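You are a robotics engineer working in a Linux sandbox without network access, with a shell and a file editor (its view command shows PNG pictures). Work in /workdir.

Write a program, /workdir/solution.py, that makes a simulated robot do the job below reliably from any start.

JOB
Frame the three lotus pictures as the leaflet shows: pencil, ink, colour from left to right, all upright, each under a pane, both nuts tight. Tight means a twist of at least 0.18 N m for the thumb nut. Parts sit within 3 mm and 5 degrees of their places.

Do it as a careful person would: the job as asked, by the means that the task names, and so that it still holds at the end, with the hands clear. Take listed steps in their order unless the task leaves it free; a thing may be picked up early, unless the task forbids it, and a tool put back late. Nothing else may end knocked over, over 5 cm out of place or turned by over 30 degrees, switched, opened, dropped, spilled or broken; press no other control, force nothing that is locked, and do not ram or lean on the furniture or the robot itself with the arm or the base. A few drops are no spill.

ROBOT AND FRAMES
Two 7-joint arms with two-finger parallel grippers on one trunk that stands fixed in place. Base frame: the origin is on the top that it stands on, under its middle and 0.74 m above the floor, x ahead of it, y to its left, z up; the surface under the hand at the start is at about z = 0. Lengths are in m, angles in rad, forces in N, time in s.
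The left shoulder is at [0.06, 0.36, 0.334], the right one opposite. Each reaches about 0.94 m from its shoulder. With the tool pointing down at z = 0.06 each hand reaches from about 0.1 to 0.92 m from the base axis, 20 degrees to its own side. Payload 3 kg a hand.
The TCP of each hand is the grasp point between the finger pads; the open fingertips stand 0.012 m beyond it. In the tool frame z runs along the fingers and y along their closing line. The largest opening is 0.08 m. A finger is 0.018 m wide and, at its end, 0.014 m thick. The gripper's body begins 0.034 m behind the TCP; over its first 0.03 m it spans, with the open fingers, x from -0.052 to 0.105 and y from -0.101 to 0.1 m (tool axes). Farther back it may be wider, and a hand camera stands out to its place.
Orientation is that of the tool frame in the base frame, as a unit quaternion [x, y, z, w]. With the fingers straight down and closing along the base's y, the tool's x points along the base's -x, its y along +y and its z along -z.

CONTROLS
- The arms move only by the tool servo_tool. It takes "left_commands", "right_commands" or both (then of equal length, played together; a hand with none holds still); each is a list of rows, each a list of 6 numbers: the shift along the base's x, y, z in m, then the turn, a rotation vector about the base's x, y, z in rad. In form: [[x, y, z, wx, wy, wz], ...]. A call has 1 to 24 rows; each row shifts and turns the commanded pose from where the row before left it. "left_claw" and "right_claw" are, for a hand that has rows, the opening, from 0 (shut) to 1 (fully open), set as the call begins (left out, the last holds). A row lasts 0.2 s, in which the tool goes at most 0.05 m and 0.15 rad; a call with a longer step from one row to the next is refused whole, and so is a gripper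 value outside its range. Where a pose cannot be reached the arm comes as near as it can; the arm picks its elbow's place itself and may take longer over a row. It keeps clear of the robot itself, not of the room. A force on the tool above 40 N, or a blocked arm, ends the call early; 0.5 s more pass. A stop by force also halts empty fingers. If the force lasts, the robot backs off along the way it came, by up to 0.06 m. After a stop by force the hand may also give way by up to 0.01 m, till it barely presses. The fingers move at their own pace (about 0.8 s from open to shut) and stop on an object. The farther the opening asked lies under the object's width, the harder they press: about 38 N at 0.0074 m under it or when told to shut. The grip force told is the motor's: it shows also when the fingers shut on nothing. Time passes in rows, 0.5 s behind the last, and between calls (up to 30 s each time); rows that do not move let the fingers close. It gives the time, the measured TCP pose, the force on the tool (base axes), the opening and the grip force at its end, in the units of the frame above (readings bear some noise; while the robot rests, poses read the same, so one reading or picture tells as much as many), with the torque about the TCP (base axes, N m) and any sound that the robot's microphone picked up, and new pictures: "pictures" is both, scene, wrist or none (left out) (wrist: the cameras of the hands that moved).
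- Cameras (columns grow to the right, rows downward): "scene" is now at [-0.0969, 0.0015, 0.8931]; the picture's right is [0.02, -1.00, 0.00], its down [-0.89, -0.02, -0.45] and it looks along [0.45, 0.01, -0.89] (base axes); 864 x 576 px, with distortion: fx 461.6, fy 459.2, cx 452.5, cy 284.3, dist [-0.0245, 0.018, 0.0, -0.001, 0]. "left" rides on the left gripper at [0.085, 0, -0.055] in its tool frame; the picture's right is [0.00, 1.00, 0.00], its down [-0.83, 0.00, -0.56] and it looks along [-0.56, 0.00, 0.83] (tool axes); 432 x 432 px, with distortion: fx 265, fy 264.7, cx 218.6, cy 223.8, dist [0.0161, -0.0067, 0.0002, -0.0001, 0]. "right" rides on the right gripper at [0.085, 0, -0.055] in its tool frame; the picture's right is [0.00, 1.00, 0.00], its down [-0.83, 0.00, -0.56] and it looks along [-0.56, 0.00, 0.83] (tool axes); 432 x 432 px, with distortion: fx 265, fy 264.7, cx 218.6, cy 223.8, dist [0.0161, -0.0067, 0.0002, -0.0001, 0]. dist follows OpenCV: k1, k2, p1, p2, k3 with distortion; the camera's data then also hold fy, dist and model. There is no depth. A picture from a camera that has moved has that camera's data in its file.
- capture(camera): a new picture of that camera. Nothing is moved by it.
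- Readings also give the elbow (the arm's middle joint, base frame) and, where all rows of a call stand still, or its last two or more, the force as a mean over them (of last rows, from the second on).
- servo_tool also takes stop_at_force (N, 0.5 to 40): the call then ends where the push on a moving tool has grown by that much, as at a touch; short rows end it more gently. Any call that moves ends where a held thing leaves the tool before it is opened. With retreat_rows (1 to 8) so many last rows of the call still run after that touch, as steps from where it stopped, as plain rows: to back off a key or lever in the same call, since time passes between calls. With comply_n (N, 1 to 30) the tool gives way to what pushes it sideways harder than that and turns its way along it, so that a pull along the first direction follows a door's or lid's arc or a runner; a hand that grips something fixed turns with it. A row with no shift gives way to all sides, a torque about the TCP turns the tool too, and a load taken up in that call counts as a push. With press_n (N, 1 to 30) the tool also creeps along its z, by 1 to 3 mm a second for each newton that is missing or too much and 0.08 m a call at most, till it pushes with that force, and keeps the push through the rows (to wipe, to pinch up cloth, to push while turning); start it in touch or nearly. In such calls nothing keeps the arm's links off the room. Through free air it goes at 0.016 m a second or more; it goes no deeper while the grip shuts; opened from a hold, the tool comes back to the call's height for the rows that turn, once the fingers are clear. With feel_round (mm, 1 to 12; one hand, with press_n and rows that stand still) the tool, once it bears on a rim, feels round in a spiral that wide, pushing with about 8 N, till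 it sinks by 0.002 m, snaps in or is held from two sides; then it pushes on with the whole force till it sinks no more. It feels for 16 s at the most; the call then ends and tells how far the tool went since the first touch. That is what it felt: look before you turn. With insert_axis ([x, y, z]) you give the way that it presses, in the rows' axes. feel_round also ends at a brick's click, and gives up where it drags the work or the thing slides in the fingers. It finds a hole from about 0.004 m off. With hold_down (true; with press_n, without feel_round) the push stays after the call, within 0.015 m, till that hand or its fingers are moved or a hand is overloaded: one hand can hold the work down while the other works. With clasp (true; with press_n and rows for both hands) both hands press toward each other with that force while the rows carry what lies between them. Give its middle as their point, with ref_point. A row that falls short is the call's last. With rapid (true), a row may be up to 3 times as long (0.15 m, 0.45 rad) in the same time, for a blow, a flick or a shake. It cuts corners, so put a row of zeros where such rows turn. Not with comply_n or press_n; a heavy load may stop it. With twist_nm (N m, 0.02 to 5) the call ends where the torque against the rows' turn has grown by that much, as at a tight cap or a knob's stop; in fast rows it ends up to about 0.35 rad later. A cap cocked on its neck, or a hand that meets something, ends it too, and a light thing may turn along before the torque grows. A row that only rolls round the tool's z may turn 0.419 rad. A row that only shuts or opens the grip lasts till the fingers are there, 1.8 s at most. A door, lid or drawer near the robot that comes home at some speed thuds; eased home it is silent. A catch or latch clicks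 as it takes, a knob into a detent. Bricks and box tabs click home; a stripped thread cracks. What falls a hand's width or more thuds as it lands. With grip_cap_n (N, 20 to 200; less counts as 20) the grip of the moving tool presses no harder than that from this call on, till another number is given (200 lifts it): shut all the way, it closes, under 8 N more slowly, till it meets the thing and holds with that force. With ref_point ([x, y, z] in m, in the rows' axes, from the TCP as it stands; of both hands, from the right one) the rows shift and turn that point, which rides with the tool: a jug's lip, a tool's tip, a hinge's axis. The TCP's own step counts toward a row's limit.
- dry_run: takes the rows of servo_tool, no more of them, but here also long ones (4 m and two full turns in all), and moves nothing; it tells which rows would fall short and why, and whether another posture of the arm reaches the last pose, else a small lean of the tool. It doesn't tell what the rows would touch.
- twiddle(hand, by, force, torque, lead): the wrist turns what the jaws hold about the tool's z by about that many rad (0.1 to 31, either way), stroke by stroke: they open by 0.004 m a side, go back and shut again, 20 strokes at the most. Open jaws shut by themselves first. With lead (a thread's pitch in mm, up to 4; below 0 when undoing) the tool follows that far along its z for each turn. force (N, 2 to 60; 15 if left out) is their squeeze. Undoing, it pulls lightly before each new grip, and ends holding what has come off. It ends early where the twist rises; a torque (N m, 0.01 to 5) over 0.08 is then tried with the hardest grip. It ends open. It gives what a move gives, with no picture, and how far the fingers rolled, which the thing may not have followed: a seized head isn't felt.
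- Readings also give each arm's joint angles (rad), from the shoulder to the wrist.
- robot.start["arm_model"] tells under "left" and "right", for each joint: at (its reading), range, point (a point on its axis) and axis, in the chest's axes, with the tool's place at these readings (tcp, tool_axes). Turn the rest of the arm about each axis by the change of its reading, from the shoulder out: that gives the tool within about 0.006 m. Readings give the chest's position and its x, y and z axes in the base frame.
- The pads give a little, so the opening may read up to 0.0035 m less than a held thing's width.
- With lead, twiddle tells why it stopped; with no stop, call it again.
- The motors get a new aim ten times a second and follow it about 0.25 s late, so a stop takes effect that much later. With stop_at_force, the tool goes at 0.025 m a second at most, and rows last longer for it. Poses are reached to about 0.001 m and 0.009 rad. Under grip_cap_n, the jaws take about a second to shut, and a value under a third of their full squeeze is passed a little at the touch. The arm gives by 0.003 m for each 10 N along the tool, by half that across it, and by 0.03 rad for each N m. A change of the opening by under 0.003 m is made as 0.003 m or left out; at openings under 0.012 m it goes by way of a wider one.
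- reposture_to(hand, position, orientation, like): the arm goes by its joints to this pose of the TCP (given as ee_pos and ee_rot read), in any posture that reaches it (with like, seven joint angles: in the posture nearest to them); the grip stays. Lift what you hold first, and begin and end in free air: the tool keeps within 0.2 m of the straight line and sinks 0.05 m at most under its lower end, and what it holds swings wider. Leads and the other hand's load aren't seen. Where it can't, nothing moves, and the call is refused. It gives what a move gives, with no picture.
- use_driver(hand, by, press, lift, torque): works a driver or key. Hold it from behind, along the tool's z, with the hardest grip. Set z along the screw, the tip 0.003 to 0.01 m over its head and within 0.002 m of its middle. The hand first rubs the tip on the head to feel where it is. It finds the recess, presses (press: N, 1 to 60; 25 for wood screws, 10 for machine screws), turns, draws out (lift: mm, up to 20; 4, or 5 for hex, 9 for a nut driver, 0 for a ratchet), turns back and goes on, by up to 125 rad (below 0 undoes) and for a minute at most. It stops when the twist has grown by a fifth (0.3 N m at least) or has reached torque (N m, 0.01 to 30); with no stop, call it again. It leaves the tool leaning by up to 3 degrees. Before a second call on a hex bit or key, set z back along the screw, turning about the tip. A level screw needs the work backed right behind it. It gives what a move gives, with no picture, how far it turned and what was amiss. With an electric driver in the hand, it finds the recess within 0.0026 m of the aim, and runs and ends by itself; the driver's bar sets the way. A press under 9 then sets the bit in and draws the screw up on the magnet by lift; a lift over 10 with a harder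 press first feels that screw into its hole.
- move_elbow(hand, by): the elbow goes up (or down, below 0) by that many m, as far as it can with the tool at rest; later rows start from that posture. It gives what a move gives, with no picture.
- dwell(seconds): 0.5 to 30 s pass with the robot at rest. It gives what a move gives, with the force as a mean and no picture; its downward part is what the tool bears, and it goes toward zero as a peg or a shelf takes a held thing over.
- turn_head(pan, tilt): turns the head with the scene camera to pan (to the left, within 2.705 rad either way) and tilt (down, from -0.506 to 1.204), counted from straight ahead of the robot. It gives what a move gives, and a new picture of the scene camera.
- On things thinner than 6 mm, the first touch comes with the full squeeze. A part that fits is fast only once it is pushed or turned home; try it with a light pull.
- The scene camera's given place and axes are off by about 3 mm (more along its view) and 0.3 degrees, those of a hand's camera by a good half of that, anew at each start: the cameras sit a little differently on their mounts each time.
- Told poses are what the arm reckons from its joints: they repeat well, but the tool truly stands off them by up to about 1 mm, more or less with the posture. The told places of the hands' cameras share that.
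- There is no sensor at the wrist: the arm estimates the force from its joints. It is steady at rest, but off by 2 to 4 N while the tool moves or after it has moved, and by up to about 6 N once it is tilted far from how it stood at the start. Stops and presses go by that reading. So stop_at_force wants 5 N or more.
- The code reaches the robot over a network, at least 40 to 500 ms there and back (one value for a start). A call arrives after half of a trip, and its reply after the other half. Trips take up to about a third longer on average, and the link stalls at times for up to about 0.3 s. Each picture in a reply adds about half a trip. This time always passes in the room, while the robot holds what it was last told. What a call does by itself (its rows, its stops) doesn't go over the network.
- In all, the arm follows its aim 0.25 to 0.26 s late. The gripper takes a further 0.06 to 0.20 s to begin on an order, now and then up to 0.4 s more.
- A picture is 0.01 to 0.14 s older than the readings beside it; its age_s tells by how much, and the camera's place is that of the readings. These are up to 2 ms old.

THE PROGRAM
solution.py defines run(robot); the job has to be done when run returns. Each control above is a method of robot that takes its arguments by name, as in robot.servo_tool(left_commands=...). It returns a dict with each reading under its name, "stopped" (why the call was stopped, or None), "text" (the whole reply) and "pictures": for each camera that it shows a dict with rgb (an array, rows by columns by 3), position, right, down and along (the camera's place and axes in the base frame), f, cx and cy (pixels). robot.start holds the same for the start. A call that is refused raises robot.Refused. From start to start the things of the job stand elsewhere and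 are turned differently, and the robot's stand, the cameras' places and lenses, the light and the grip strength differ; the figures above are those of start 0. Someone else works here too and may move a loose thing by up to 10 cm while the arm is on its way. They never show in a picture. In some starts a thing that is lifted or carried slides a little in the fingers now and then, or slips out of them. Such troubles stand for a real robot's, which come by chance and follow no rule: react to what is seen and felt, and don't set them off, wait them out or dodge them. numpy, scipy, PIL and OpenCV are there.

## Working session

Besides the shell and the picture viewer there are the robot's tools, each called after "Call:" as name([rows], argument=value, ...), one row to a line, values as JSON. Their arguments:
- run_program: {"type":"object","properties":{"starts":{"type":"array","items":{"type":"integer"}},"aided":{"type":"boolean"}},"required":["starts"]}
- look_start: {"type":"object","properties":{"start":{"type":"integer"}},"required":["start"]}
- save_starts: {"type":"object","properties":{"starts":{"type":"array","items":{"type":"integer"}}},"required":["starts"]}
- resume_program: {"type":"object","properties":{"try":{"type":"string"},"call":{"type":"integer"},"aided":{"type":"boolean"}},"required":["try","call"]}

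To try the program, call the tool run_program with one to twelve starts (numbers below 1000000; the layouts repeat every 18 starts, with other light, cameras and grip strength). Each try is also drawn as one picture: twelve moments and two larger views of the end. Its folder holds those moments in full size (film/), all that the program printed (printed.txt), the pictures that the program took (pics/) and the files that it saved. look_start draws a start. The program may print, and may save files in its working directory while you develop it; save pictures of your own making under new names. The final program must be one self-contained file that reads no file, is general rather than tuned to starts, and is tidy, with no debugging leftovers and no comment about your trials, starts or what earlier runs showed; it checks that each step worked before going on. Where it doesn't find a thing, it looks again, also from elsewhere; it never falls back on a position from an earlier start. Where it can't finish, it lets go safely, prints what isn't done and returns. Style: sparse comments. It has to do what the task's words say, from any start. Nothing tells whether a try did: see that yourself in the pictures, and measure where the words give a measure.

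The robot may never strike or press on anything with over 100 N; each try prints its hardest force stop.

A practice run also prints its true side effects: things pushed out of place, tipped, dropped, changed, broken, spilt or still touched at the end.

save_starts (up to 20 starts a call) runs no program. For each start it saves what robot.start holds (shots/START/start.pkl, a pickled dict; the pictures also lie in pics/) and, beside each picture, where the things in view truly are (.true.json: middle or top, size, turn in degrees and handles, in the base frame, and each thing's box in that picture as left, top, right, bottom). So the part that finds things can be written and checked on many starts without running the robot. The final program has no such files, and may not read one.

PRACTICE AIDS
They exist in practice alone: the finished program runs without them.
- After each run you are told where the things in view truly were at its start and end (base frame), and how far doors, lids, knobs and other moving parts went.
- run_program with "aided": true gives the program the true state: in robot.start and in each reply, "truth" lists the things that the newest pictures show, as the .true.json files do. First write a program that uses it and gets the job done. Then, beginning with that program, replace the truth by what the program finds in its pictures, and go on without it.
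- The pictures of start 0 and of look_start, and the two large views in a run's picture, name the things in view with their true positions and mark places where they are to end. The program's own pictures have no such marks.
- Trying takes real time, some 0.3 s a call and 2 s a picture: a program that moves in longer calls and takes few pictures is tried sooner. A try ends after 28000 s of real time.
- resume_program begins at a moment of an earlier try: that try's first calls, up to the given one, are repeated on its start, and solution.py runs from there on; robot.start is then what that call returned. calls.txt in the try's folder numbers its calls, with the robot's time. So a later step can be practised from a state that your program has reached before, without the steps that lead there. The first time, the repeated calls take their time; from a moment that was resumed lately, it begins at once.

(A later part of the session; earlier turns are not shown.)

```bash
cd /workdir && ls && wc -l src/*.py && cat src/05_dev.py src/10_head.py src/20_parts.py
```

```text
build.py
dev
pics
runs
shots
solution.py
src
start0
   26 src/05_dev.py
   76 src/10_head.py
  118 src/20_parts.py
  195 src/30_view.py
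  158 src/40_arm.py
  120 src/50_bench.py
  288 src/60_job.py
  981 total
import pickle, time
import numpy as np
np.set_printoptions(precision=2, suppress=True, linewidth=200)
class DEV:
    calls = 0; views = 0; truth = {}; out = None; t = 0
    @classmethod
    def log(c, *a):
        if c.out is None: c.out = open('log.txt', 'w')
        print('[%d v%d %.0fs]' % (c.calls, c.views, c.t), *a, file=c.out, flush=True)
    @classmethod
    def note(c, control, args, r):
        c.calls += 1; c.t = r.get('time_s', c.t)
        extra = [l for l in r['text'].split('\n') if not l.startswith(('left_', 'right_', 'time', 'chest', 'head', 'left joints', 'right joints'))]
        if control == 'servo_tool' and not r.get('stopped') and len(' '.join(extra)) > 60 and 'press_n' not in args:
            h = 'left' if 'left_commands' in args else 'right'
            c.log('    TEXT', extra, r[h + '_ee_pos'], r[h + '_joint angles'])
        if r.get('stopped') or control not in ('servo_tool', 'capture') or 'press_n' in args:
            h = args.get('hand') or ('left' if 'left_commands' in args else 'right')
            c.log('   ', control, h, np.array(r[h + '_ee_pos']) * 1e3, 'F', r[h + '_ft_force'], 'T', r[h + '_ft_torque'], 'w', r[h + '_width'], (r.get('stopped') or '')[:150])
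            if control != 'servo_tool' or 'press_n' in args: c.log('     ', extra)
        for h in ('left', 'right'):
            if h + '_elbow' in r and abs(r[h + '_elbow'][1]) > 0.45: c.log('ELBOW', h, r[h + '_elbow'], r[h + '_joint angles'])
    @classmethod
    def keep(c, v):
        c.views += 1
        pickle.dump(dict(lens={k: x for k, x in v.lens.items() if k != 'rgb'}, png=cv2.imencode('.png', v.lens['rgb'])[1], T=v.T, free=np.packbits(v.free), tool=getattr(v, 'tool', None)), open('v%03d.pkl' % c.views, 'wb'))
"""Frames three lotus pictures: pictures, panes, frame front, two thumb nuts."""
from contextlib import suppress
from dataclasses import dataclass
from functools import partial

import cv2
import numpy as np
from scipy.ndimage import gaussian_filter1d
from scipy.optimize import least_squares
from scipy.spatial.transform import Rotation

inv, norm = np.linalg.inv, np.linalg.norm


# ---------------------------------------------------------------- poses

def pose(p=(0, 0, 0), w=(0, 0, 0)):
    T = np.eye(4)
    T[:3, :3] = cv2.Rodrigues(np.array(w, float))[0]
    T[:3, 3] = p
    return T


def flat(x=0.0, y=0.0, z=0.0, yaw=0.0):
    return pose((x, y, z), (0, 0, yaw))


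def from_six(v):
    return pose(v[:3], v[3:6])


def rotvec(T):
    return Rotation.from_matrix(T[:3, :3]).as_rotvec()


def six(T):
    return np.r_[T[:3, 3], rotvec(T)]


def between(A, B):
    """Shift and turn, in base axes, that lead from pose A to pose B."""
    return np.r_[B[:3, 3] - A[:3, 3], rotvec(B @ inv(A))]


def moved(T, step):
    out = pose(w=step[3:]) @ T
    out[:3, 3] = T[:3, 3] + step[:3]
    return out


def apply(T, points):
    return np.asarray(points, float) @ T[:3, :3].T + T[:3, 3]


def raised(T, dz):
    return flat(z=dz) @ T


def yaw_of(T):
    return float(np.arctan2(-T[0, 1], T[1, 1]))


def tilt_of(T):
    return float(np.arccos(np.clip(T[2, 2], -1, 1)))


def level(T, z=None):
    return flat(T[0, 3], T[1, 3], T[2, 3] if z is None else z, yaw_of(T))


def apart(A, B):
    return float(norm(A[:2, 3] - B[:2, 3]))


def wrap(angle, period=2 * np.pi):
    return (angle + period / 2) % period - period / 2
# ---------------------------------------------------------------- the kit
# A part's frame sits in the middle of its top face: x up the picture, y to its left.

BOARD_TOP, RIB_TOP = 0.008, 0.015
BACK_REST, FRONT_REST = -0.085, 0.08  # along the board's x: its bare field and its long ribs
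POCKET_Y = {"pencil": 0.08, "ink": 0.0, "colour": -0.08}
POCKET_HALF, POCKET_DEPTH, WALL, FINGER_GAP = (0.0408, 0.0283), 0.007, 0.003, 0.016
FRAME_HALF, WINDOW_HALF, SHEET_HALF = (0.0625, 0.15), (0.036, 0.0235), (0.04, 0.0275)
SUN = (0.022, -0.011)
STUD_Y, STUD_RADIUS, STUD_LENGTH = 0.132, 0.003, 0.022
THREAD_LENGTH, THREAD_PITCH_MM = 0.006, 1.0

# Weights on the logarithms of red, green and blue.
LIGHT, RED, GREEN, BLUE, PAPER, BRASS = (0, 1, 0), (1, -1, 0), (-1, 1, 0), (-1, 0, 1), (-0.4, 0, 1), (0.3, 0.7, -1)


def outline(corners, sign=1, depth=0.0, z=0.0, step=0.006, trim=0.001):
    """Edge pieces round an anticlockwise polygon.

    A row holds middle (3), half length (3), outward normal (3), the sign of
    inside minus outside, and the depth of the side face below.
    """
    rows = []
    for a, b in zip(corners, corners[1:] + corners[:1]):
        a, b = np.array([*a, z]), np.array([*b, z])
        along, length = (b - a) / norm(b - a), norm(b - a) - 2 * trim
        n = max(1, round(length / step))
        for i in range(n):
            middle = a + along * (trim + length * (i + 0.5) / n)
            rows.append([*middle, *(along * length / n / 2), along[1], -along[0], 0, sign, depth])
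    return np.array(rows)


def oblong(hx, hy, y=0.0, **style):
    return outline([(hx, y - hy), (hx, y + hy), (-hx, y + hy), (-hx, y - hy)], **style)


def circle(radius, n, x=0.0, y=0.0, sign=1, depth=0.0, z=0.0):
    angles = np.arange(n) * 2 * np.pi / n
    half = radius * 1.2 / n
    return np.array([[x + radius * c, y + radius * s, z, -s * half, c * half, 0, c, s, 0, sign, depth]
                     for c, s in zip(np.cos(angles), np.sin(angles))])


def pocket_walls(filled=(), grow=0.0, **style):
    ix, iy = np.array(POCKET_HALF) - grow
    ox, oy = np.array(POCKET_HALF) + WALL + grow
    g = FINGER_GAP
    bracket = [(g, -oy), (ox, -oy), (ox, oy), (g, oy), (g, iy), (ix, iy), (ix, -iy), (g, -iy)]
    edges = np.vstack([outline([(s * a, y + s * b) for a, b in bracket], **style)
                       for y in POCKET_Y.values() for s in (1, -1)])
    for name in filled:
        edges = edges[(abs(edges[:, :2] - [0, POCKET_Y[name]]) > [ix + 1e-4, iy + 1e-4]).any(1)]
    return edges


def mirrored(*blocks):
    return [(a * x, b * y, *rest) for x, y, *rest in blocks for a in {1, np.sign(-x) or 1} for b in {1, np.sign(-y) or 1}]


@dataclass(eq=False)
class Kind:
    name: str
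    half: tuple
    thick: float
    top: float           # height of the top face where the part is laid out
    blocks: list         # its shape: (x, y, half x, half y, top)
    rough: list          # (colour weights, least contrast, edges) for the search
    colour: tuple = None  # colour weights and edges for the fit
    edges: np.ndarray = None
    solid: bool = False  # side faces look like the top, so the silhouette counts


@dataclass(eq=False)
class Part:
    kind: Kind
    T: np.ndarray
    name: str = ""

    def gap(self, points):
        """How far the nearest of the points stays beside or above the part."""
        local, blocks = apply(inv(self.T), points)[:, None], np.array(self.kind.blocks)
        beside = abs(local[..., :2] - blocks[:, :2])
        beside = norm(beside, axis=2) - blocks[:, 2] if self.kind is NUT else (beside - blocks[:, 2:4]).max(2)
        return float(np.maximum(beside, local[..., 2] - blocks[:, 4]).min())


def back_holding(pictures):
    """The frame back with these pictures in their pockets."""
    rough = [(LIGHT, 0.15, pocket_walls(pictures, 0.0012, step=0.02)), (RED, 0.1, oblong(*FRAME_HALF, step=0.02))]
    blocks = mirrored((0, 0, *FRAME_HALF, -POCKET_DEPTH), (0.0517, 0, 0.0108, 0.15, 0), (0, 0.137, 0.0625, 0.013, 0),
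                      (0, STUD_Y, STUD_RADIUS, STUD_RADIUS, STUD_LENGTH),
                      *[(0.03, y, 0.014, WALL / 2, 0) for y in (0.0298, 0.0502, 0.1098)])
    return Kind("back", FRAME_HALF, 0.019, BOARD_TOP + 0.019, blocks, rough,
                LIGHT, pocket_walls(POCKET_Y, depth=POCKET_DEPTH))


BOARD = Kind("board", (0.16, 0.4), BOARD_TOP, BOARD_TOP,
             [(0, 0, 0.16, 0.4, 0)]
             + [(FRONT_REST, y, 0.05, 0.003, RIB_TOP - BOARD_TOP) for y in (-0.12, -0.04, 0.04, 0.12)]
             + [(x + dx, s * y, 0.003, 0.017, RIB_TOP - BOARD_TOP) for s in (1, -1) for dx in (0.025, -0.025)
                for x, y in ((0.045, 0.215), (-0.085, 0.215), (-0.085, 0.32))],
             [(BLUE, 0.06, oblong(0.16, 0.4, step=0.02))])
LEAFLET = Kind("leaflet", (0.2, 0.3), 0, 0, [(0, 0, 0.2, 0.3, 0)], [])
BACK = back_holding(())
FRONT = Kind("front", FRAME_HALF, 0.010, RIB_TOP + 0.010,
             mirrored((0.0492, 0, 0.0133, 0.15, 0), (0, 0.04, 0.04, 0.0165, 0), (0, 0.1267, 0.04, 0.0233, 0)),
             [(RED, 0.1, np.vstack([oblong(*FRAME_HALF, step=0.02)]
                                   + [oblong(*WINDOW_HALF, y, sign=-1, step=0.012) for y in POCKET_Y.values()]))],
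             LIGHT, np.vstack([circle(0.0022, 8, s * 0.047, i * 0.015) for s in (1, -1) for i in range(-9, 10)]
                              + [circle(0.0035, 12, 0, s * STUD_Y, sign=-1) for s in (1, -1)]))
PICTURE = Kind("picture", SHEET_HALF, 0.004, RIB_TOP + 0.004, [(0, 0, *SHEET_HALF, 0)],
               [(PAPER, 0.15, oblong(*SHEET_HALF, step=0.008))], PAPER, oblong(*SHEET_HALF, depth=0.004))
PANE = Kind("pane", SHEET_HALF, 0.003, RIB_TOP + 0.003, [(0, 0, *SHEET_HALF, 0)],
            [(GREEN, 0.04, oblong(*SHEET_HALF, step=0.005))], GREEN, oblong(*SHEET_HALF, depth=0.003), True)
NUT = Kind("nut", (0.013, 0.013), 0.013, BOARD_TOP + 0.013, [(0, 0, 0.013, 0.013, 0)],
           [(BRASS, 0.25, circle(0.013, 24, z=-0.0045))],
           BRASS, np.vstack([circle(0.0128, 36, depth=0.009), circle(0.003, 16, sign=-1)]), True)
```

```bash
cd /workdir && cat src/30_view.py
```

```text
# ---------------------------------------------------------------- seeing

CELL = 0.002


class View:
    """One picture with the pose of its camera."""

    def __init__(self, picture, mount_error=np.eye(4)):
        self.lens = picture
        self.rgb = picture["rgb"].astype(np.float32)
        self.log = np.log(self.rgb + 12)
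        u, _, vt = np.linalg.svd(np.array([picture[k] for k in ("right", "down", "along")], float).T)
        self.told = pose(picture["position"])
        self.told[:3, :3] = u @ vt
        self.T = self.told @ mount_error
        self.free = np.zeros(self.rgb.shape[:2], np.uint8)
        self.free[2:-2, 2:-2] = 1

    def project(self, points):
        lens = self.lens
        q = (np.asarray(points, float) - self.T[:3, 3]) @ self.T[:3, :3]
        depth = np.maximum(q[..., 2], 1e-3)
        x, y = q[..., 0] / depth, q[..., 1] / depth
        r = np.minimum(x * x + y * y, 2.5)
        k1, k2, p1, p2, k3 = lens.get("dist", np.zeros(5))
        gain = 1 + r * (k1 + r * (k2 + r * k3))
        u = x * gain + 2 * p1 * x * y + p2 * (r + 2 * x * x)
        v = y * gain + 2 * p2 * x * y + p1 * (r + 2 * y * y)
        return np.stack([lens["f"] * u + lens["cx"], lens.get("fy", lens["f"]) * v + lens["cy"]], -1)

    def hide(self, points):
        pixels = np.clip(self.project(points), -3000, 3000).round().astype(np.int32)
        cv2.fillConvexPoly(self.free, cv2.convexHull(pixels), 0)

    def sample(self, image, pixels):
        pixels = pixels.astype(np.float32)
        return (cv2.remap(image, pixels, None, cv2.INTER_LINEAR, borderMode=cv2.BORDER_REPLICATE),
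                cv2.remap(self.free, pixels, None, cv2.INTER_NEAREST) > 0)

    def plan(self, T, hx, hy, cell=CELL):
        """Log colours on the xy plane of T, indexed [x, y], and where they are in sight."""
        nx, ny = round(hx / cell), round(hy / cell)
        x, y = np.meshgrid(np.arange(-nx, nx + 1) * cell, np.arange(-ny, ny + 1) * cell, indexing="ij")
        blur = 0.4 * cell * self.lens["f"] / norm(self.T[:3, 3] - T[:3, 3])
        image = cv2.GaussianBlur(self.log, (0, 0), blur) if blur > 0.5 else self.log
        return self.sample(image, self.project(apply(T, np.stack([x, y, 0 * x], -1))))

    def search(self, kind, around, span, turn=np.pi, count=1):
        """Best matches of a part in the plane of a pose and within span of it, as (score, pose)."""
        radius = norm(kind.half)
        pad = int(radius / CELL) + 8
        colours, seen = self.plan(around, span[0] + pad * CELL, span[1] + pad * CELL)
        seen = cv2.erode(seen.astype(np.float32), np.ones((3, 3), np.uint8))
        nx, ny = seen.shape[0] - 2 * pad, seen.shape[1] - 2 * pad
        sight = apply(inv(around), self.T[:3, 3])
        layers = []
        for weights, contrast, edges in kind.rough:
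            gx, gy = np.gradient(cv2.GaussianBlur(colours @ np.float32(weights), (0, 0), 0.8))
            scale = seen / np.sqrt(gx * gx + gy * gy + (contrast / 3) ** 2)
            layers.append((gx * scale, gy * scale, edges))
        step = min(0.004 / radius, 0.1)
        n = 0 if kind is NUT else int(np.ceil(min(turn, np.pi / 2) / step))
        best, best_yaw = np.full((nx, ny), -1, np.float32), np.zeros((nx, ny))
        total = sum(len(edges) for _, _, edges in layers)
        for yaw in np.arange(-n, n + 1) * step:
            R = flat(yaw=yaw)[:2, :2]
            score, weight = np.zeros((2, nx, ny), np.float32)
            for gx, gy, edges in layers:
                spots = edges[:, :2] @ R.T - edges[:, 2:3] * sight[:2] / sight[2]
                cells = np.clip(np.round(spots / CELL).astype(int) + pad, 0, 2 * pad)
                for (i, j), (a, b) in zip(cells.tolist(), (edges[:, 6:8] @ R.T * edges[:, 9:10]).tolist()):
                    window = np.s_[i:i + nx, j:j + ny]
                    score -= a * gx[window] + b * gy[window]
                    weight += seen[window]
            score /= np.maximum(weight, 0.6 * total)
            best_yaw[score > best] = yaw
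            best = np.maximum(best, score)
        found, r = [], int(min(kind.half) / CELL)
        for _ in range(count):
            i, j = np.unravel_index(best.argmax(), best.shape)
            place = flat((i - nx // 2) * CELL, (j - ny // 2) * CELL, 0, best_yaw[i, j])
            found.append((float(best[i, j]), around @ place))
            best[max(0, i - r):i + r + 1, max(0, j - r):j + r + 1] = -1
        return found

    def find_edges(self, kind, T, reach):
        """Where the picture shows each edge piece, within reach pixels of where T puts it."""
        def pixel(points):
            return self.project(apply(T, points))

        edges = kind.edges
        points = edges[:, :3].copy()
        at = pixel(points)
        along = pixel(points + edges[:, 3:6]) - at
        normal = along[:, ::-1] * [1, -1] / (norm(along, axis=1)[:, None] + 1e-9)
        normal *= np.sign(((pixel(points + 1e-3 * edges[:, 6:9]) - at) * normal).sum(1))[:, None]
        lower = points - edges[:, 10:11] * [0, 0, 1]
        side = ((pixel(lower) - at) * normal).sum(1)
        merged = (side > 0) & ((side < 2) | kind.solid)
        points[merged] += (lower - points)[merged] * (1 if kind.solid else 0.5)
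        at = pixel(points)
        offsets = np.arange(-reach - 2, reach + 2.1, 0.5)
        grid = (at[:, None, None] + np.linspace(-0.85, 0.85, 9)[:, None, None] * along[:, None, None]
                + offsets[:, None] * normal[:, None, None])
        image = (self.log if kind is PANE else self.rgb) @ np.float32(kind.colour)
        values, free = self.sample(image, grid.reshape(len(at), -1, 2))
        seen = free.all(1) & ((side <= 0) | merged | (side > 2 * reach))
        profile = values.reshape(len(at), 9, -1).mean(1)
        slope = -2 * edges[:, 9:10] * gaussian_filter1d(profile, 2 if kind is PANE else 1.2, order=1, mode="nearest")
        before, here, after = slope[:, 3:-5], slope[:, 4:-4], slope[:, 5:-3]
        usual = max(np.median(here[seen].max(1)), 1e-6) if seen.any() else 1.0
        merit = np.minimum(here / usual, 1) - 0.25 * (offsets[4:-4] / reach) ** 2
        merit[(here <= before) | (here < after) | (here < 0.3 * usual)] = -1
        pick = np.arange(len(at)), merit.argmax(1)
        a, b, c = before[pick], here[pick], after[pick]
        shift = offsets[4:-4][pick[1]] + 0.25 * (a - c) / np.minimum(a - 2 * b + c, -1e-9)
        found = seen & (merit[pick] > 0)
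        return (points[found], (at + normal * shift[:, None])[found], normal[found]), found, seen

    def misfit(self, T, marks):
        points, at, normal = marks
        return ((self.project(apply(T, points)) - at) * normal).sum(1)

    def fit(self, kind, guess, spread, reaches=(6, 4, 2, 2)):
        """Pose that lays the part's edges on those of the picture; spread weighs the guess."""
        T, trust = guess, 1 / np.array(spread) ** 2
        for reach in reaches:
            marks, found, seen = self.find_edges(kind, T, reach)
            for i in range(5):
                error = self.misfit(T, marks)
                J = np.stack([self.misfit(T @ from_six(e), marks) - error for e in np.eye(6) * 1e-5], 1) * 1e5
                weight = 2 / (1 + (error / max(0.8, reach * 0.6 ** i)) ** 2) ** 2
                pull = J.T @ (weight * error) + trust * six(inv(guess) @ T)
                T = T @ from_six(-np.linalg.solve(J.T @ (J * weight[:, None]) + np.diag(trust), pull))
        close = np.abs(self.misfit(T, marks)) < 1
        facing = kind.edges[:, 6:8] ** 2
        support = facing[found][close].sum(0) / np.maximum(facing[seen].sum(0), 6)
        return Fit(T, float(support.min()), tuple(m[close] for m in marks))

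    def guesses(self, kind, T, span):
        """Poses to start a fit from: as known, then nearby, then higher, lower and tilted."""
        yield T
        sight = T[:3, 3] - self.T[:3, 3]
        slopes = (0.4, 0.8) if kind is NUT else (0.2, 0.45) if kind.half == SHEET_HALF else (0.12,)
        tilts = [(0, 0, 0)] + [(s * np.cos(a), s * np.sin(a), 0) for s in slopes for a in np.arange(8) * np.pi / 4]
        for tilt in tilts:
            for z in (kind.top, kind.top + 0.012, kind.top - 0.008):
                around = flat(*(sight * (z - T[2, 3]) / sight[2])) @ level(T) @ pose(w=tilt)
                score, match = self.search(kind, around, (span, span), 0.25)[0]
                if score > 0.4:
                    yield match

    def locate(self, kind, T, span=0.02):
        """Fit of a part that rests near T, or None."""
        turn, best = 1e-4 if kind is NUT else 0.1, None
        for guess in self.guesses(kind, T, span):
            fit = self.fit(kind, guess, [0.01, 0.01, 0.01, 0.15, 0.15, turn])
            if fit.T[2, 3] > kind.thick - 0.005 and (not best or fit.support > best.support):
                best = fit
                if fit.support > 0.85:
                    break
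        DEV.log("   best", kind.name, best and (six(best.T) * 1e3, round(best.support, 2))) if not best or best.support < 0.85 else 0  # DEV
        if not best or best.support < 0.65:
            return None
        for top in np.array([0, BOARD_TOP, RIB_TOP, BACK.top]) + kind.thick:
            if abs(best.T[2, 3] - top) < 0.002 and tilt_of(best.T) * max(kind.half) < 0.0015:
                return self.fit(kind, level(best.T, top), [0.005, 0.005, 2e-4, 2e-3, 2e-3, turn], (4, 2, 2))
        return best

    def contrast(self, kind, T):
        """Log colour just inside the part's outline minus that just outside, piece by piece."""
        edges = kind.rough[0][2]
        steps = np.array([-0.006, -0.0045, -0.003, 0.003, 0.0045, 0.006])[:, None, None]
        values, free = self.sample(self.log, self.project(apply(T, edges[:, :3] + steps * edges[:, 6:9])))
        return (values[:3].mean(0) - values[3:].mean(0))[free.all(0)]

    def read_picture(self, T):
        """Which lotus picture lies at T, and its pose with x toward the sun."""
        colours, seen = self.plan(T, 0.035, 0.023, 0.001)
        grey = np.exp(colours.mean(2))
        paper = cv2.morphologyEx(cv2.GaussianBlur(grey, (0, 0), 0.8), cv2.MORPH_CLOSE, np.ones((9, 9)))
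        lines = (1 - grey / paper) * seen
        if lines[50:, 33:].sum() > lines[:21, :14].sum():
            T = T @ flat(yaw=np.pi)
        hue, ink = (colours @ np.float32(BLUE))[seen].std(), lines[seen].mean()
        self.debug = hue, ink, lines[50:, 33:].mean(), lines[:21, :14].mean()  # DEV
        return "colour" if hue > 0.2 else "ink" if ink > 0.034 else "pencil", T


@dataclass
class Fit:
    T: np.ndarray
    support: float
    marks: tuple
```

```bash
cd /workdir && cat src/40_arm.py src/50_bench.py
```

```text
# ---------------------------------------------------------------- arms

DOWN = pose(w=(0, np.pi, 0))
TIP = np.array([-0.0088, 0, 0.0124])  # the fingertips' lowest edge when the tool leans
FINGER = np.array([(0, 0.0124), (0.010, 0.0124), (0.016, -0.007), (0.06, -0.034)])  # outward, along the tool
WIDEST, TRAVEL_HEIGHT, LEAN = 0.08, 0.095, 0.5


class Setback(Exception):
    """A step did not work out and needs a fresh look."""


def hand_at(x=0.0, y=0.0, z=0.0, yaw=0.0, lean=LEAN):
    """Tool pose that puts the fingertips' lowest edge at x, y, z of the turned frame."""
    return flat(yaw=yaw) @ pose((x, y, z), (0, lean, 0)) @ DOWN @ pose(-TIP)


def grid(xs, ys, zs):
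    return np.stack(np.meshgrid(xs, ys, zs), -1).reshape(-1, 3)


def hand_points(opening):
    profile = np.vstack([np.linspace(a, b, int(norm(b - a) / 0.003) + 2) for a, b in zip(FINGER, FINGER[1:])])
    fingers = [(x, s * (opening / 2 + y), z) for y, z in profile for s in (1, -1) for x in np.linspace(-1, 1, 5) * TIP[0]]
    body = grid(np.linspace(-0.04, 0.04, 15), np.linspace(-0.102, 0.102, 36), [-0.034])
    wrist = grid([-0.052], [-0.05, 0, 0.05], [-0.04, -0.1, -0.2, -0.3])
    return np.vstack([fingers, body, wrist])


class Link:
    """The robot and its latest readings."""

    def __init__(self, robot):
        self.robot, self.readings = robot, dict(robot.start)

    def __call__(self, control, **arguments):
        try:
            reply = getattr(self.robot, control)(**arguments)
        except self.robot.Refused as refusal:
            raise Setback(f"{control} was refused: {refusal}") from None
        self.readings.update(reply)
        DEV.note(control, arguments, reply)  # DEV
        return reply


class Arm:
    def __init__(self, link, side):
        self.link, self.side, self.sign = link, side, 1 if side == "left" else -1
        self.shoulder = np.array([0.06, 0.36 * self.sign, 0.334])
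        self.aim = self.tool
        self.mount = inv(self.tool) @ View(link.readings["pictures"][side]).told
        self.mount_error = np.eye(4)
        self.calibrated = False
        self.load = self.grip = self.hold = None

    def read(self, name):
        return self.link.readings[f"{self.side}_{name}"]

    @property
    def tool(self):
        return pose(self.read("ee_pos"), Rotation.from_quat(self.read("ee_rot")).as_rotvec())

    def slack(self, T):
        """Room left, in m, before the arm is folded, stretched or wound up too far at this tool pose."""
        inward = apply(inv(T), self.shoulder)
        stretch = np.hypot(norm(inward[:2]) - 0.088, inward[2] + 0.21)
        out = apply(T, (0, 0, -0.21)) - self.shoulder
        wound = self.sign * (self.heading(T) - np.arctan2(out[1], out[0]))
        return min(stretch - 0.232, 0.69 - stretch, 0.1 * (1.9 - wound), 0.1 * (3.4 + wound))

    def reaches(self, *poses, margin=0.0):
        return all(self.slack(raised(T, dz)) >= margin for T in poses for dz in (0, 0.04))

    def heading(self, T):
        return wrap(yaw_of(T) + self.sign * 1.2) - self.sign * 1.2

    def unfolded(self, T):
        """T, pushed away from the shoulder as far as the arm needs."""
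        for push in np.arange(0, 0.15, 0.005):
            out = T[:2, 3] - self.shoulder[:2]
            pushed = flat(*(push * out / norm(out))) @ T
            if self.slack(pushed) >= 0:
                return pushed
        return T

    def eye_on(self, T, distance, lean=LEAN):
        """Tool pose from which the hand's camera looks at T."""
        camera = level(T) @ pose(w=(0, lean, 0)) @ DOWN @ self.mount
        camera[:3, 3] = T[:3, 3] - distance * camera[:3, 2]
        return self.unfolded(camera @ inv(self.mount))

    def move(self, *goals, step=0.04, opening=None, rest=0, **options):
        """Goes straight from pose to pose; tells why it was stopped, if it was."""
        rows, at = [], self.aim
        for goal in goals:
            way = between(at, goal)
            n = int(max(norm(way[:3]) / step, norm(way[3:]) / min(0.14, 10 * step))) + 1
            rows, at = rows + [(way / n).tolist()] * n, goal
        rows += [[0.0] * 6] * rest
        if opening is not None:
            options[f"{self.side}_claw"] = min(opening / WIDEST, 1)
        for i in range(0, len(rows), 24):
            stopped = self.link("servo_tool", **{f"{self.side}_commands": rows[i:i + 24]}, **options)["stopped"]
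            if stopped:
                self.aim = self.tool
                return stopped
        self.aim = at if norm(between(at, self.tool)[:3]) < 0.003 else self.tool
        return None

    def go(self, *goals, **options):
        stopped = self.move(*goals, **options)
        if stopped or norm(between(goals[-1], self.tool)[:3]) > 0.006:
            raise Setback(f"the {self.side} hand did not arrive ({stopped or 'out of reach'})")

    def travel(self, goal, height=TRAVEL_HEIGHT, step=0.04, **options):
        """Up to at least height, across, and down to the goal."""
        up, over = (raised(T, max(0, height - T[2, 3])) for T in (self.aim, goal))
        turn = self.heading(over) - self.heading(up)
        shift, tilt = between(up, over)[:3], rotvec(flat(yaw=-turn) @ over @ inv(up))
        n = int(max(norm(shift) / step, np.hypot(turn, norm(tilt)) / 0.13)) + 1
        across = [moved(moved(up, np.r_[shift, tilt] * t), np.r_[np.zeros(5), turn * t]) for t in np.linspace(0, 1, n + 1)]
        self.go(*map(self.unfolded, across), goal, step=step, **options)
        self.aim = moved(self.aim, 0.5 * between(self.aim, self.tool))

    def touch(self, goal, force=7.0):
        """Creeps toward the goal; tells whether something was met."""
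        return self.move(goal, step=0.002, stop_at_force=force) is not None

    def line_up(self, goal, points, tolerance):
        """Hops onto the goal until the points, given in the tool's frame, are within tolerance sideways."""
        aim = goal
        for attempt in range(8):
            self.go(raised(aim, 0.006))
            self.go(aim, step=0.0013)
            miss = abs(apply(self.tool, points) - apply(goal, points))[:, :2].max()
            DEV.log("   hop", between(self.tool, goal) * 1e3, "%.2f" % (miss * 1e3))  # DEV
            if miss < tolerance * (1 + attempt / 8):
                return
            aim = moved(aim, 0.7 * between(self.tool, goal))

    def set_opening(self, opening, force=20):
        self.move(opening=opening, rest=1, grip_cap_n=force)
        return self.read("width")

    def look(self):
        view = View(self.link("capture", camera=self.side)["pictures"][self.side], self.mount_error)
        view.tool, half = view.told @ inv(self.mount), self.read("width") / 2
        for s in (1, -1):
            for piece in (((-0.002, 0.014), (0.011, 0.014), (-0.002, -0.009), (0.018, -0.009)),
                          ((0.002, -0.009), (0.018, -0.006), (0.011, -0.036), (0.06, -0.036))):
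                view.hide(apply(view.tool, [(x, s * (half + y), z) for y, z in piece for x in (-0.012, 0.012)]))
        DEV.keep(view)  # DEV
        return view

    def park(self):
        rest = flat(0.42, 0.38 * self.sign, 0.36) @ DOWN
        if norm(between(self.aim, rest)) > 0.01:
            self.travel(rest, 0.14)
# ---------------------------------------------------------------- where things are

LEAST_SCORE = {"board": 0.25, "back": 0.5, "front": 0.5, "picture": 0.7, "pane": 0.6, "nut": 0.65}


def footprint(kind, margin=0.0, z=0.0):
    hx, hy = np.array(kind.half) + margin
    return grid(np.linspace(-hx, hx, int(hx / 0.0025) + 1), np.linspace(-hy, hy, int(hy / 0.0025) + 1), [z])


def covers(part, T, margin=0.0):
    return bool((abs(apply(inv(part.T), T[:3, 3])[:2]) < np.array(part.kind.half) + margin).all())


class Bench:
    """Keeps track of the parts."""

    def __init__(self, link, arms):
        self.link, self.arms = link, arms
        self.scene_shift = np.zeros(2)
        self.board = self.back = self.front = None
        self.loose, self.mistaken = [], []
        self.pictures, self.panes, self.closed, self.nuts = [], [], False, []

    def others(self, part):
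        leaflet = Part(LEAFLET, self.board.T @ pose((0.17, 0, -BOARD_TOP), (0, -1, 0)) @ flat(0.15))
        return [p for p in (self.board, leaflet, self.back, self.front, *self.loose) if p is not part]

    def survey(self):
        """Finds the parts in a picture of the scene camera."""
        for arm in self.arms:
            arm.park()
        view = View(self.link("capture", camera="scene")["pictures"]["scene"])
        view.T = flat(*self.scene_shift) @ view.T
        DEV.keep(view)  # DEV

        def find(kind, span, turn=np.pi):
            score, T = view.search(kind, flat(0.33, 0, kind.top), span, turn)[0]
            DEV.log("  scene", kind.name, "%.2f (%d %d %d)" % (score, *T[:2, 3] * 1e3, np.degrees(yaw_of(T))))  # DEV
            if score < LEAST_SCORE[kind.name]:
                raise Setback(f"the {kind.name} is not in sight")
            return Part(kind, T)

        self.board, self.front = find(BOARD, (0.12, 0.2), 0.25), find(FRONT, (0.22, 0.3))
        if self.closed:
            self.back.T = level(self.front.T, BACK.top)
            self.front.T = raised(self.back.T, FRONT.thick)
        else:
            self.back = find(back_holding(self.pictures), (0.22, 0.3))
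        self.loose = []
        self.gather(view, self.board.T @ flat(-0.03), (0.21, 0.52))

    def gather(self, view, around, span):
        """Adds the pictures, nuts and panes in a view that are not yet accounted for."""
        pockets = [self.back.T @ flat(y=POCKET_Y[name]) for name in self.pictures]
        for kind, count in ((PICTURE, 5), (NUT, 5), (PANE, 14)):
            for score, T in view.search(kind, level(around, kind.top), span, count=count):
                known = [p.T for p in self.loose]
                if kind is NUT:
                    known += [self.back.T @ flat(y=y) for y in self.nuts] + [K @ flat(*SUN) for K in pockets]
                    known += [p.T @ flat(*SUN) for p in self.loose if p.name == "colour"]
                elif kind is PANE:
                    known += [p.T @ flat(y=y) for p in (self.back, self.front) for y in POCKET_Y.values()]
                else:
                    known += pockets
                known += [K for k, K in self.mistaken if k is kind]
                pixels = view.project([K[:3, 3] for K in known + [T, T @ flat(0.009)]])
                if score < LEAST_SCORE[kind.name] or any(norm(pixels[:-2] - pixels[-2], axis=1) < norm(pixels[-1] - pixels[-2])):
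                    continue
                name, T = view.read_picture(T) if kind is PICTURE else ("", T)
                self.loose.append(Part(kind, T, name))
                DEV.log("  scene", name or kind.name, "%.2f (%d %d %d)" % (score, *T[:2, 3] * 1e3, np.degrees(yaw_of(T))))  # DEV

    def sight(self, arm, part, eye, span=0.02, **options):
        """Updates the part's pose from a picture that the hand takes at eye."""
        arm.travel(eye, rest=1, **options)
        view = arm.look()
        fit = view.locate(part.kind, part.T, span)
        if not fit:
            raise Setback(f"the {part.kind.name} is not where it was")
        DEV.log("  sight", arm.side, part.kind.name, six(fit.T) * 1e3, "moved", between(part.T, fit.T) * 1e3, "%.2f" % fit.support)  # DEV
        part.T = fit.T
        return view, fit

    def calibrate(self, arm):
        """Finds how the hand's camera sits on its mount, from several views of the frame."""
        if arm.calibrated:
            return
        frame = self.front if self.closed else self.back
        surveyed, (x, y, z) = frame.T, frame.T[:3, 3]
        shots = [self.sight(arm, frame, arm.eye_on(flat(max(x, 0.24), y, z, arm.sign * yaw), distance, lean))
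                 for distance, yaw, lean in ((0.22, 0, LEAN), (0.19, -1.2, LEAN), (0.17, -2.1, 0),
                                             (0.17, -0.8, 0), (0.17, 0.4, 0), (0.16, 0, LEAN))]

        def misfit(x):
            errors = [x[:3] / 0.003, x[3:6] / 0.005, [(x[8] - z) / 0.0001]]
            for view, fit in shots:
                view.T = view.told @ from_six(x[:6])
                errors.append(view.misfit(from_six(x[6:]), fit.marks) * 0.3)
            return np.concatenate(errors)

        best = least_squares(misfit, np.r_[np.zeros(6), six(frame.T)], x_scale=0.001)
        DEV.log("calibrate", arm.side, best.x * 1e3, "res %.2f" % (best.fun.std() / 0.3))  # DEV
        if best.fun.std() > 0.3:
            raise Setback("the frame moved while it was looked at")
        arm.mount_error, arm.calibrated, frame.T = from_six(best.x[:6]), True, from_six(best.x[6:])
        shift = between(surveyed, frame.T)[:2]
        if not self.scene_shift.any():
            self.scene_shift = shift
            for part in self.others(frame):
                part.T = flat(*shift) @ part.T

    def free_spots(self, part, wish, margin):
        """Free places on the board for a part, the nearest to the wish first."""
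        points = footprint(part.kind, margin, 0.002 - part.kind.thick)
        steps = np.arange(-12, 13) * 0.01
        for shift in sorted(grid(steps, steps, [0]), key=norm):
            T = flat(*shift) @ wish
            if covers(self.board, T, -part.kind.half[0]) and all(p.gap(apply(T, points)) > 0 for p in self.others(part)):
                yield T
```

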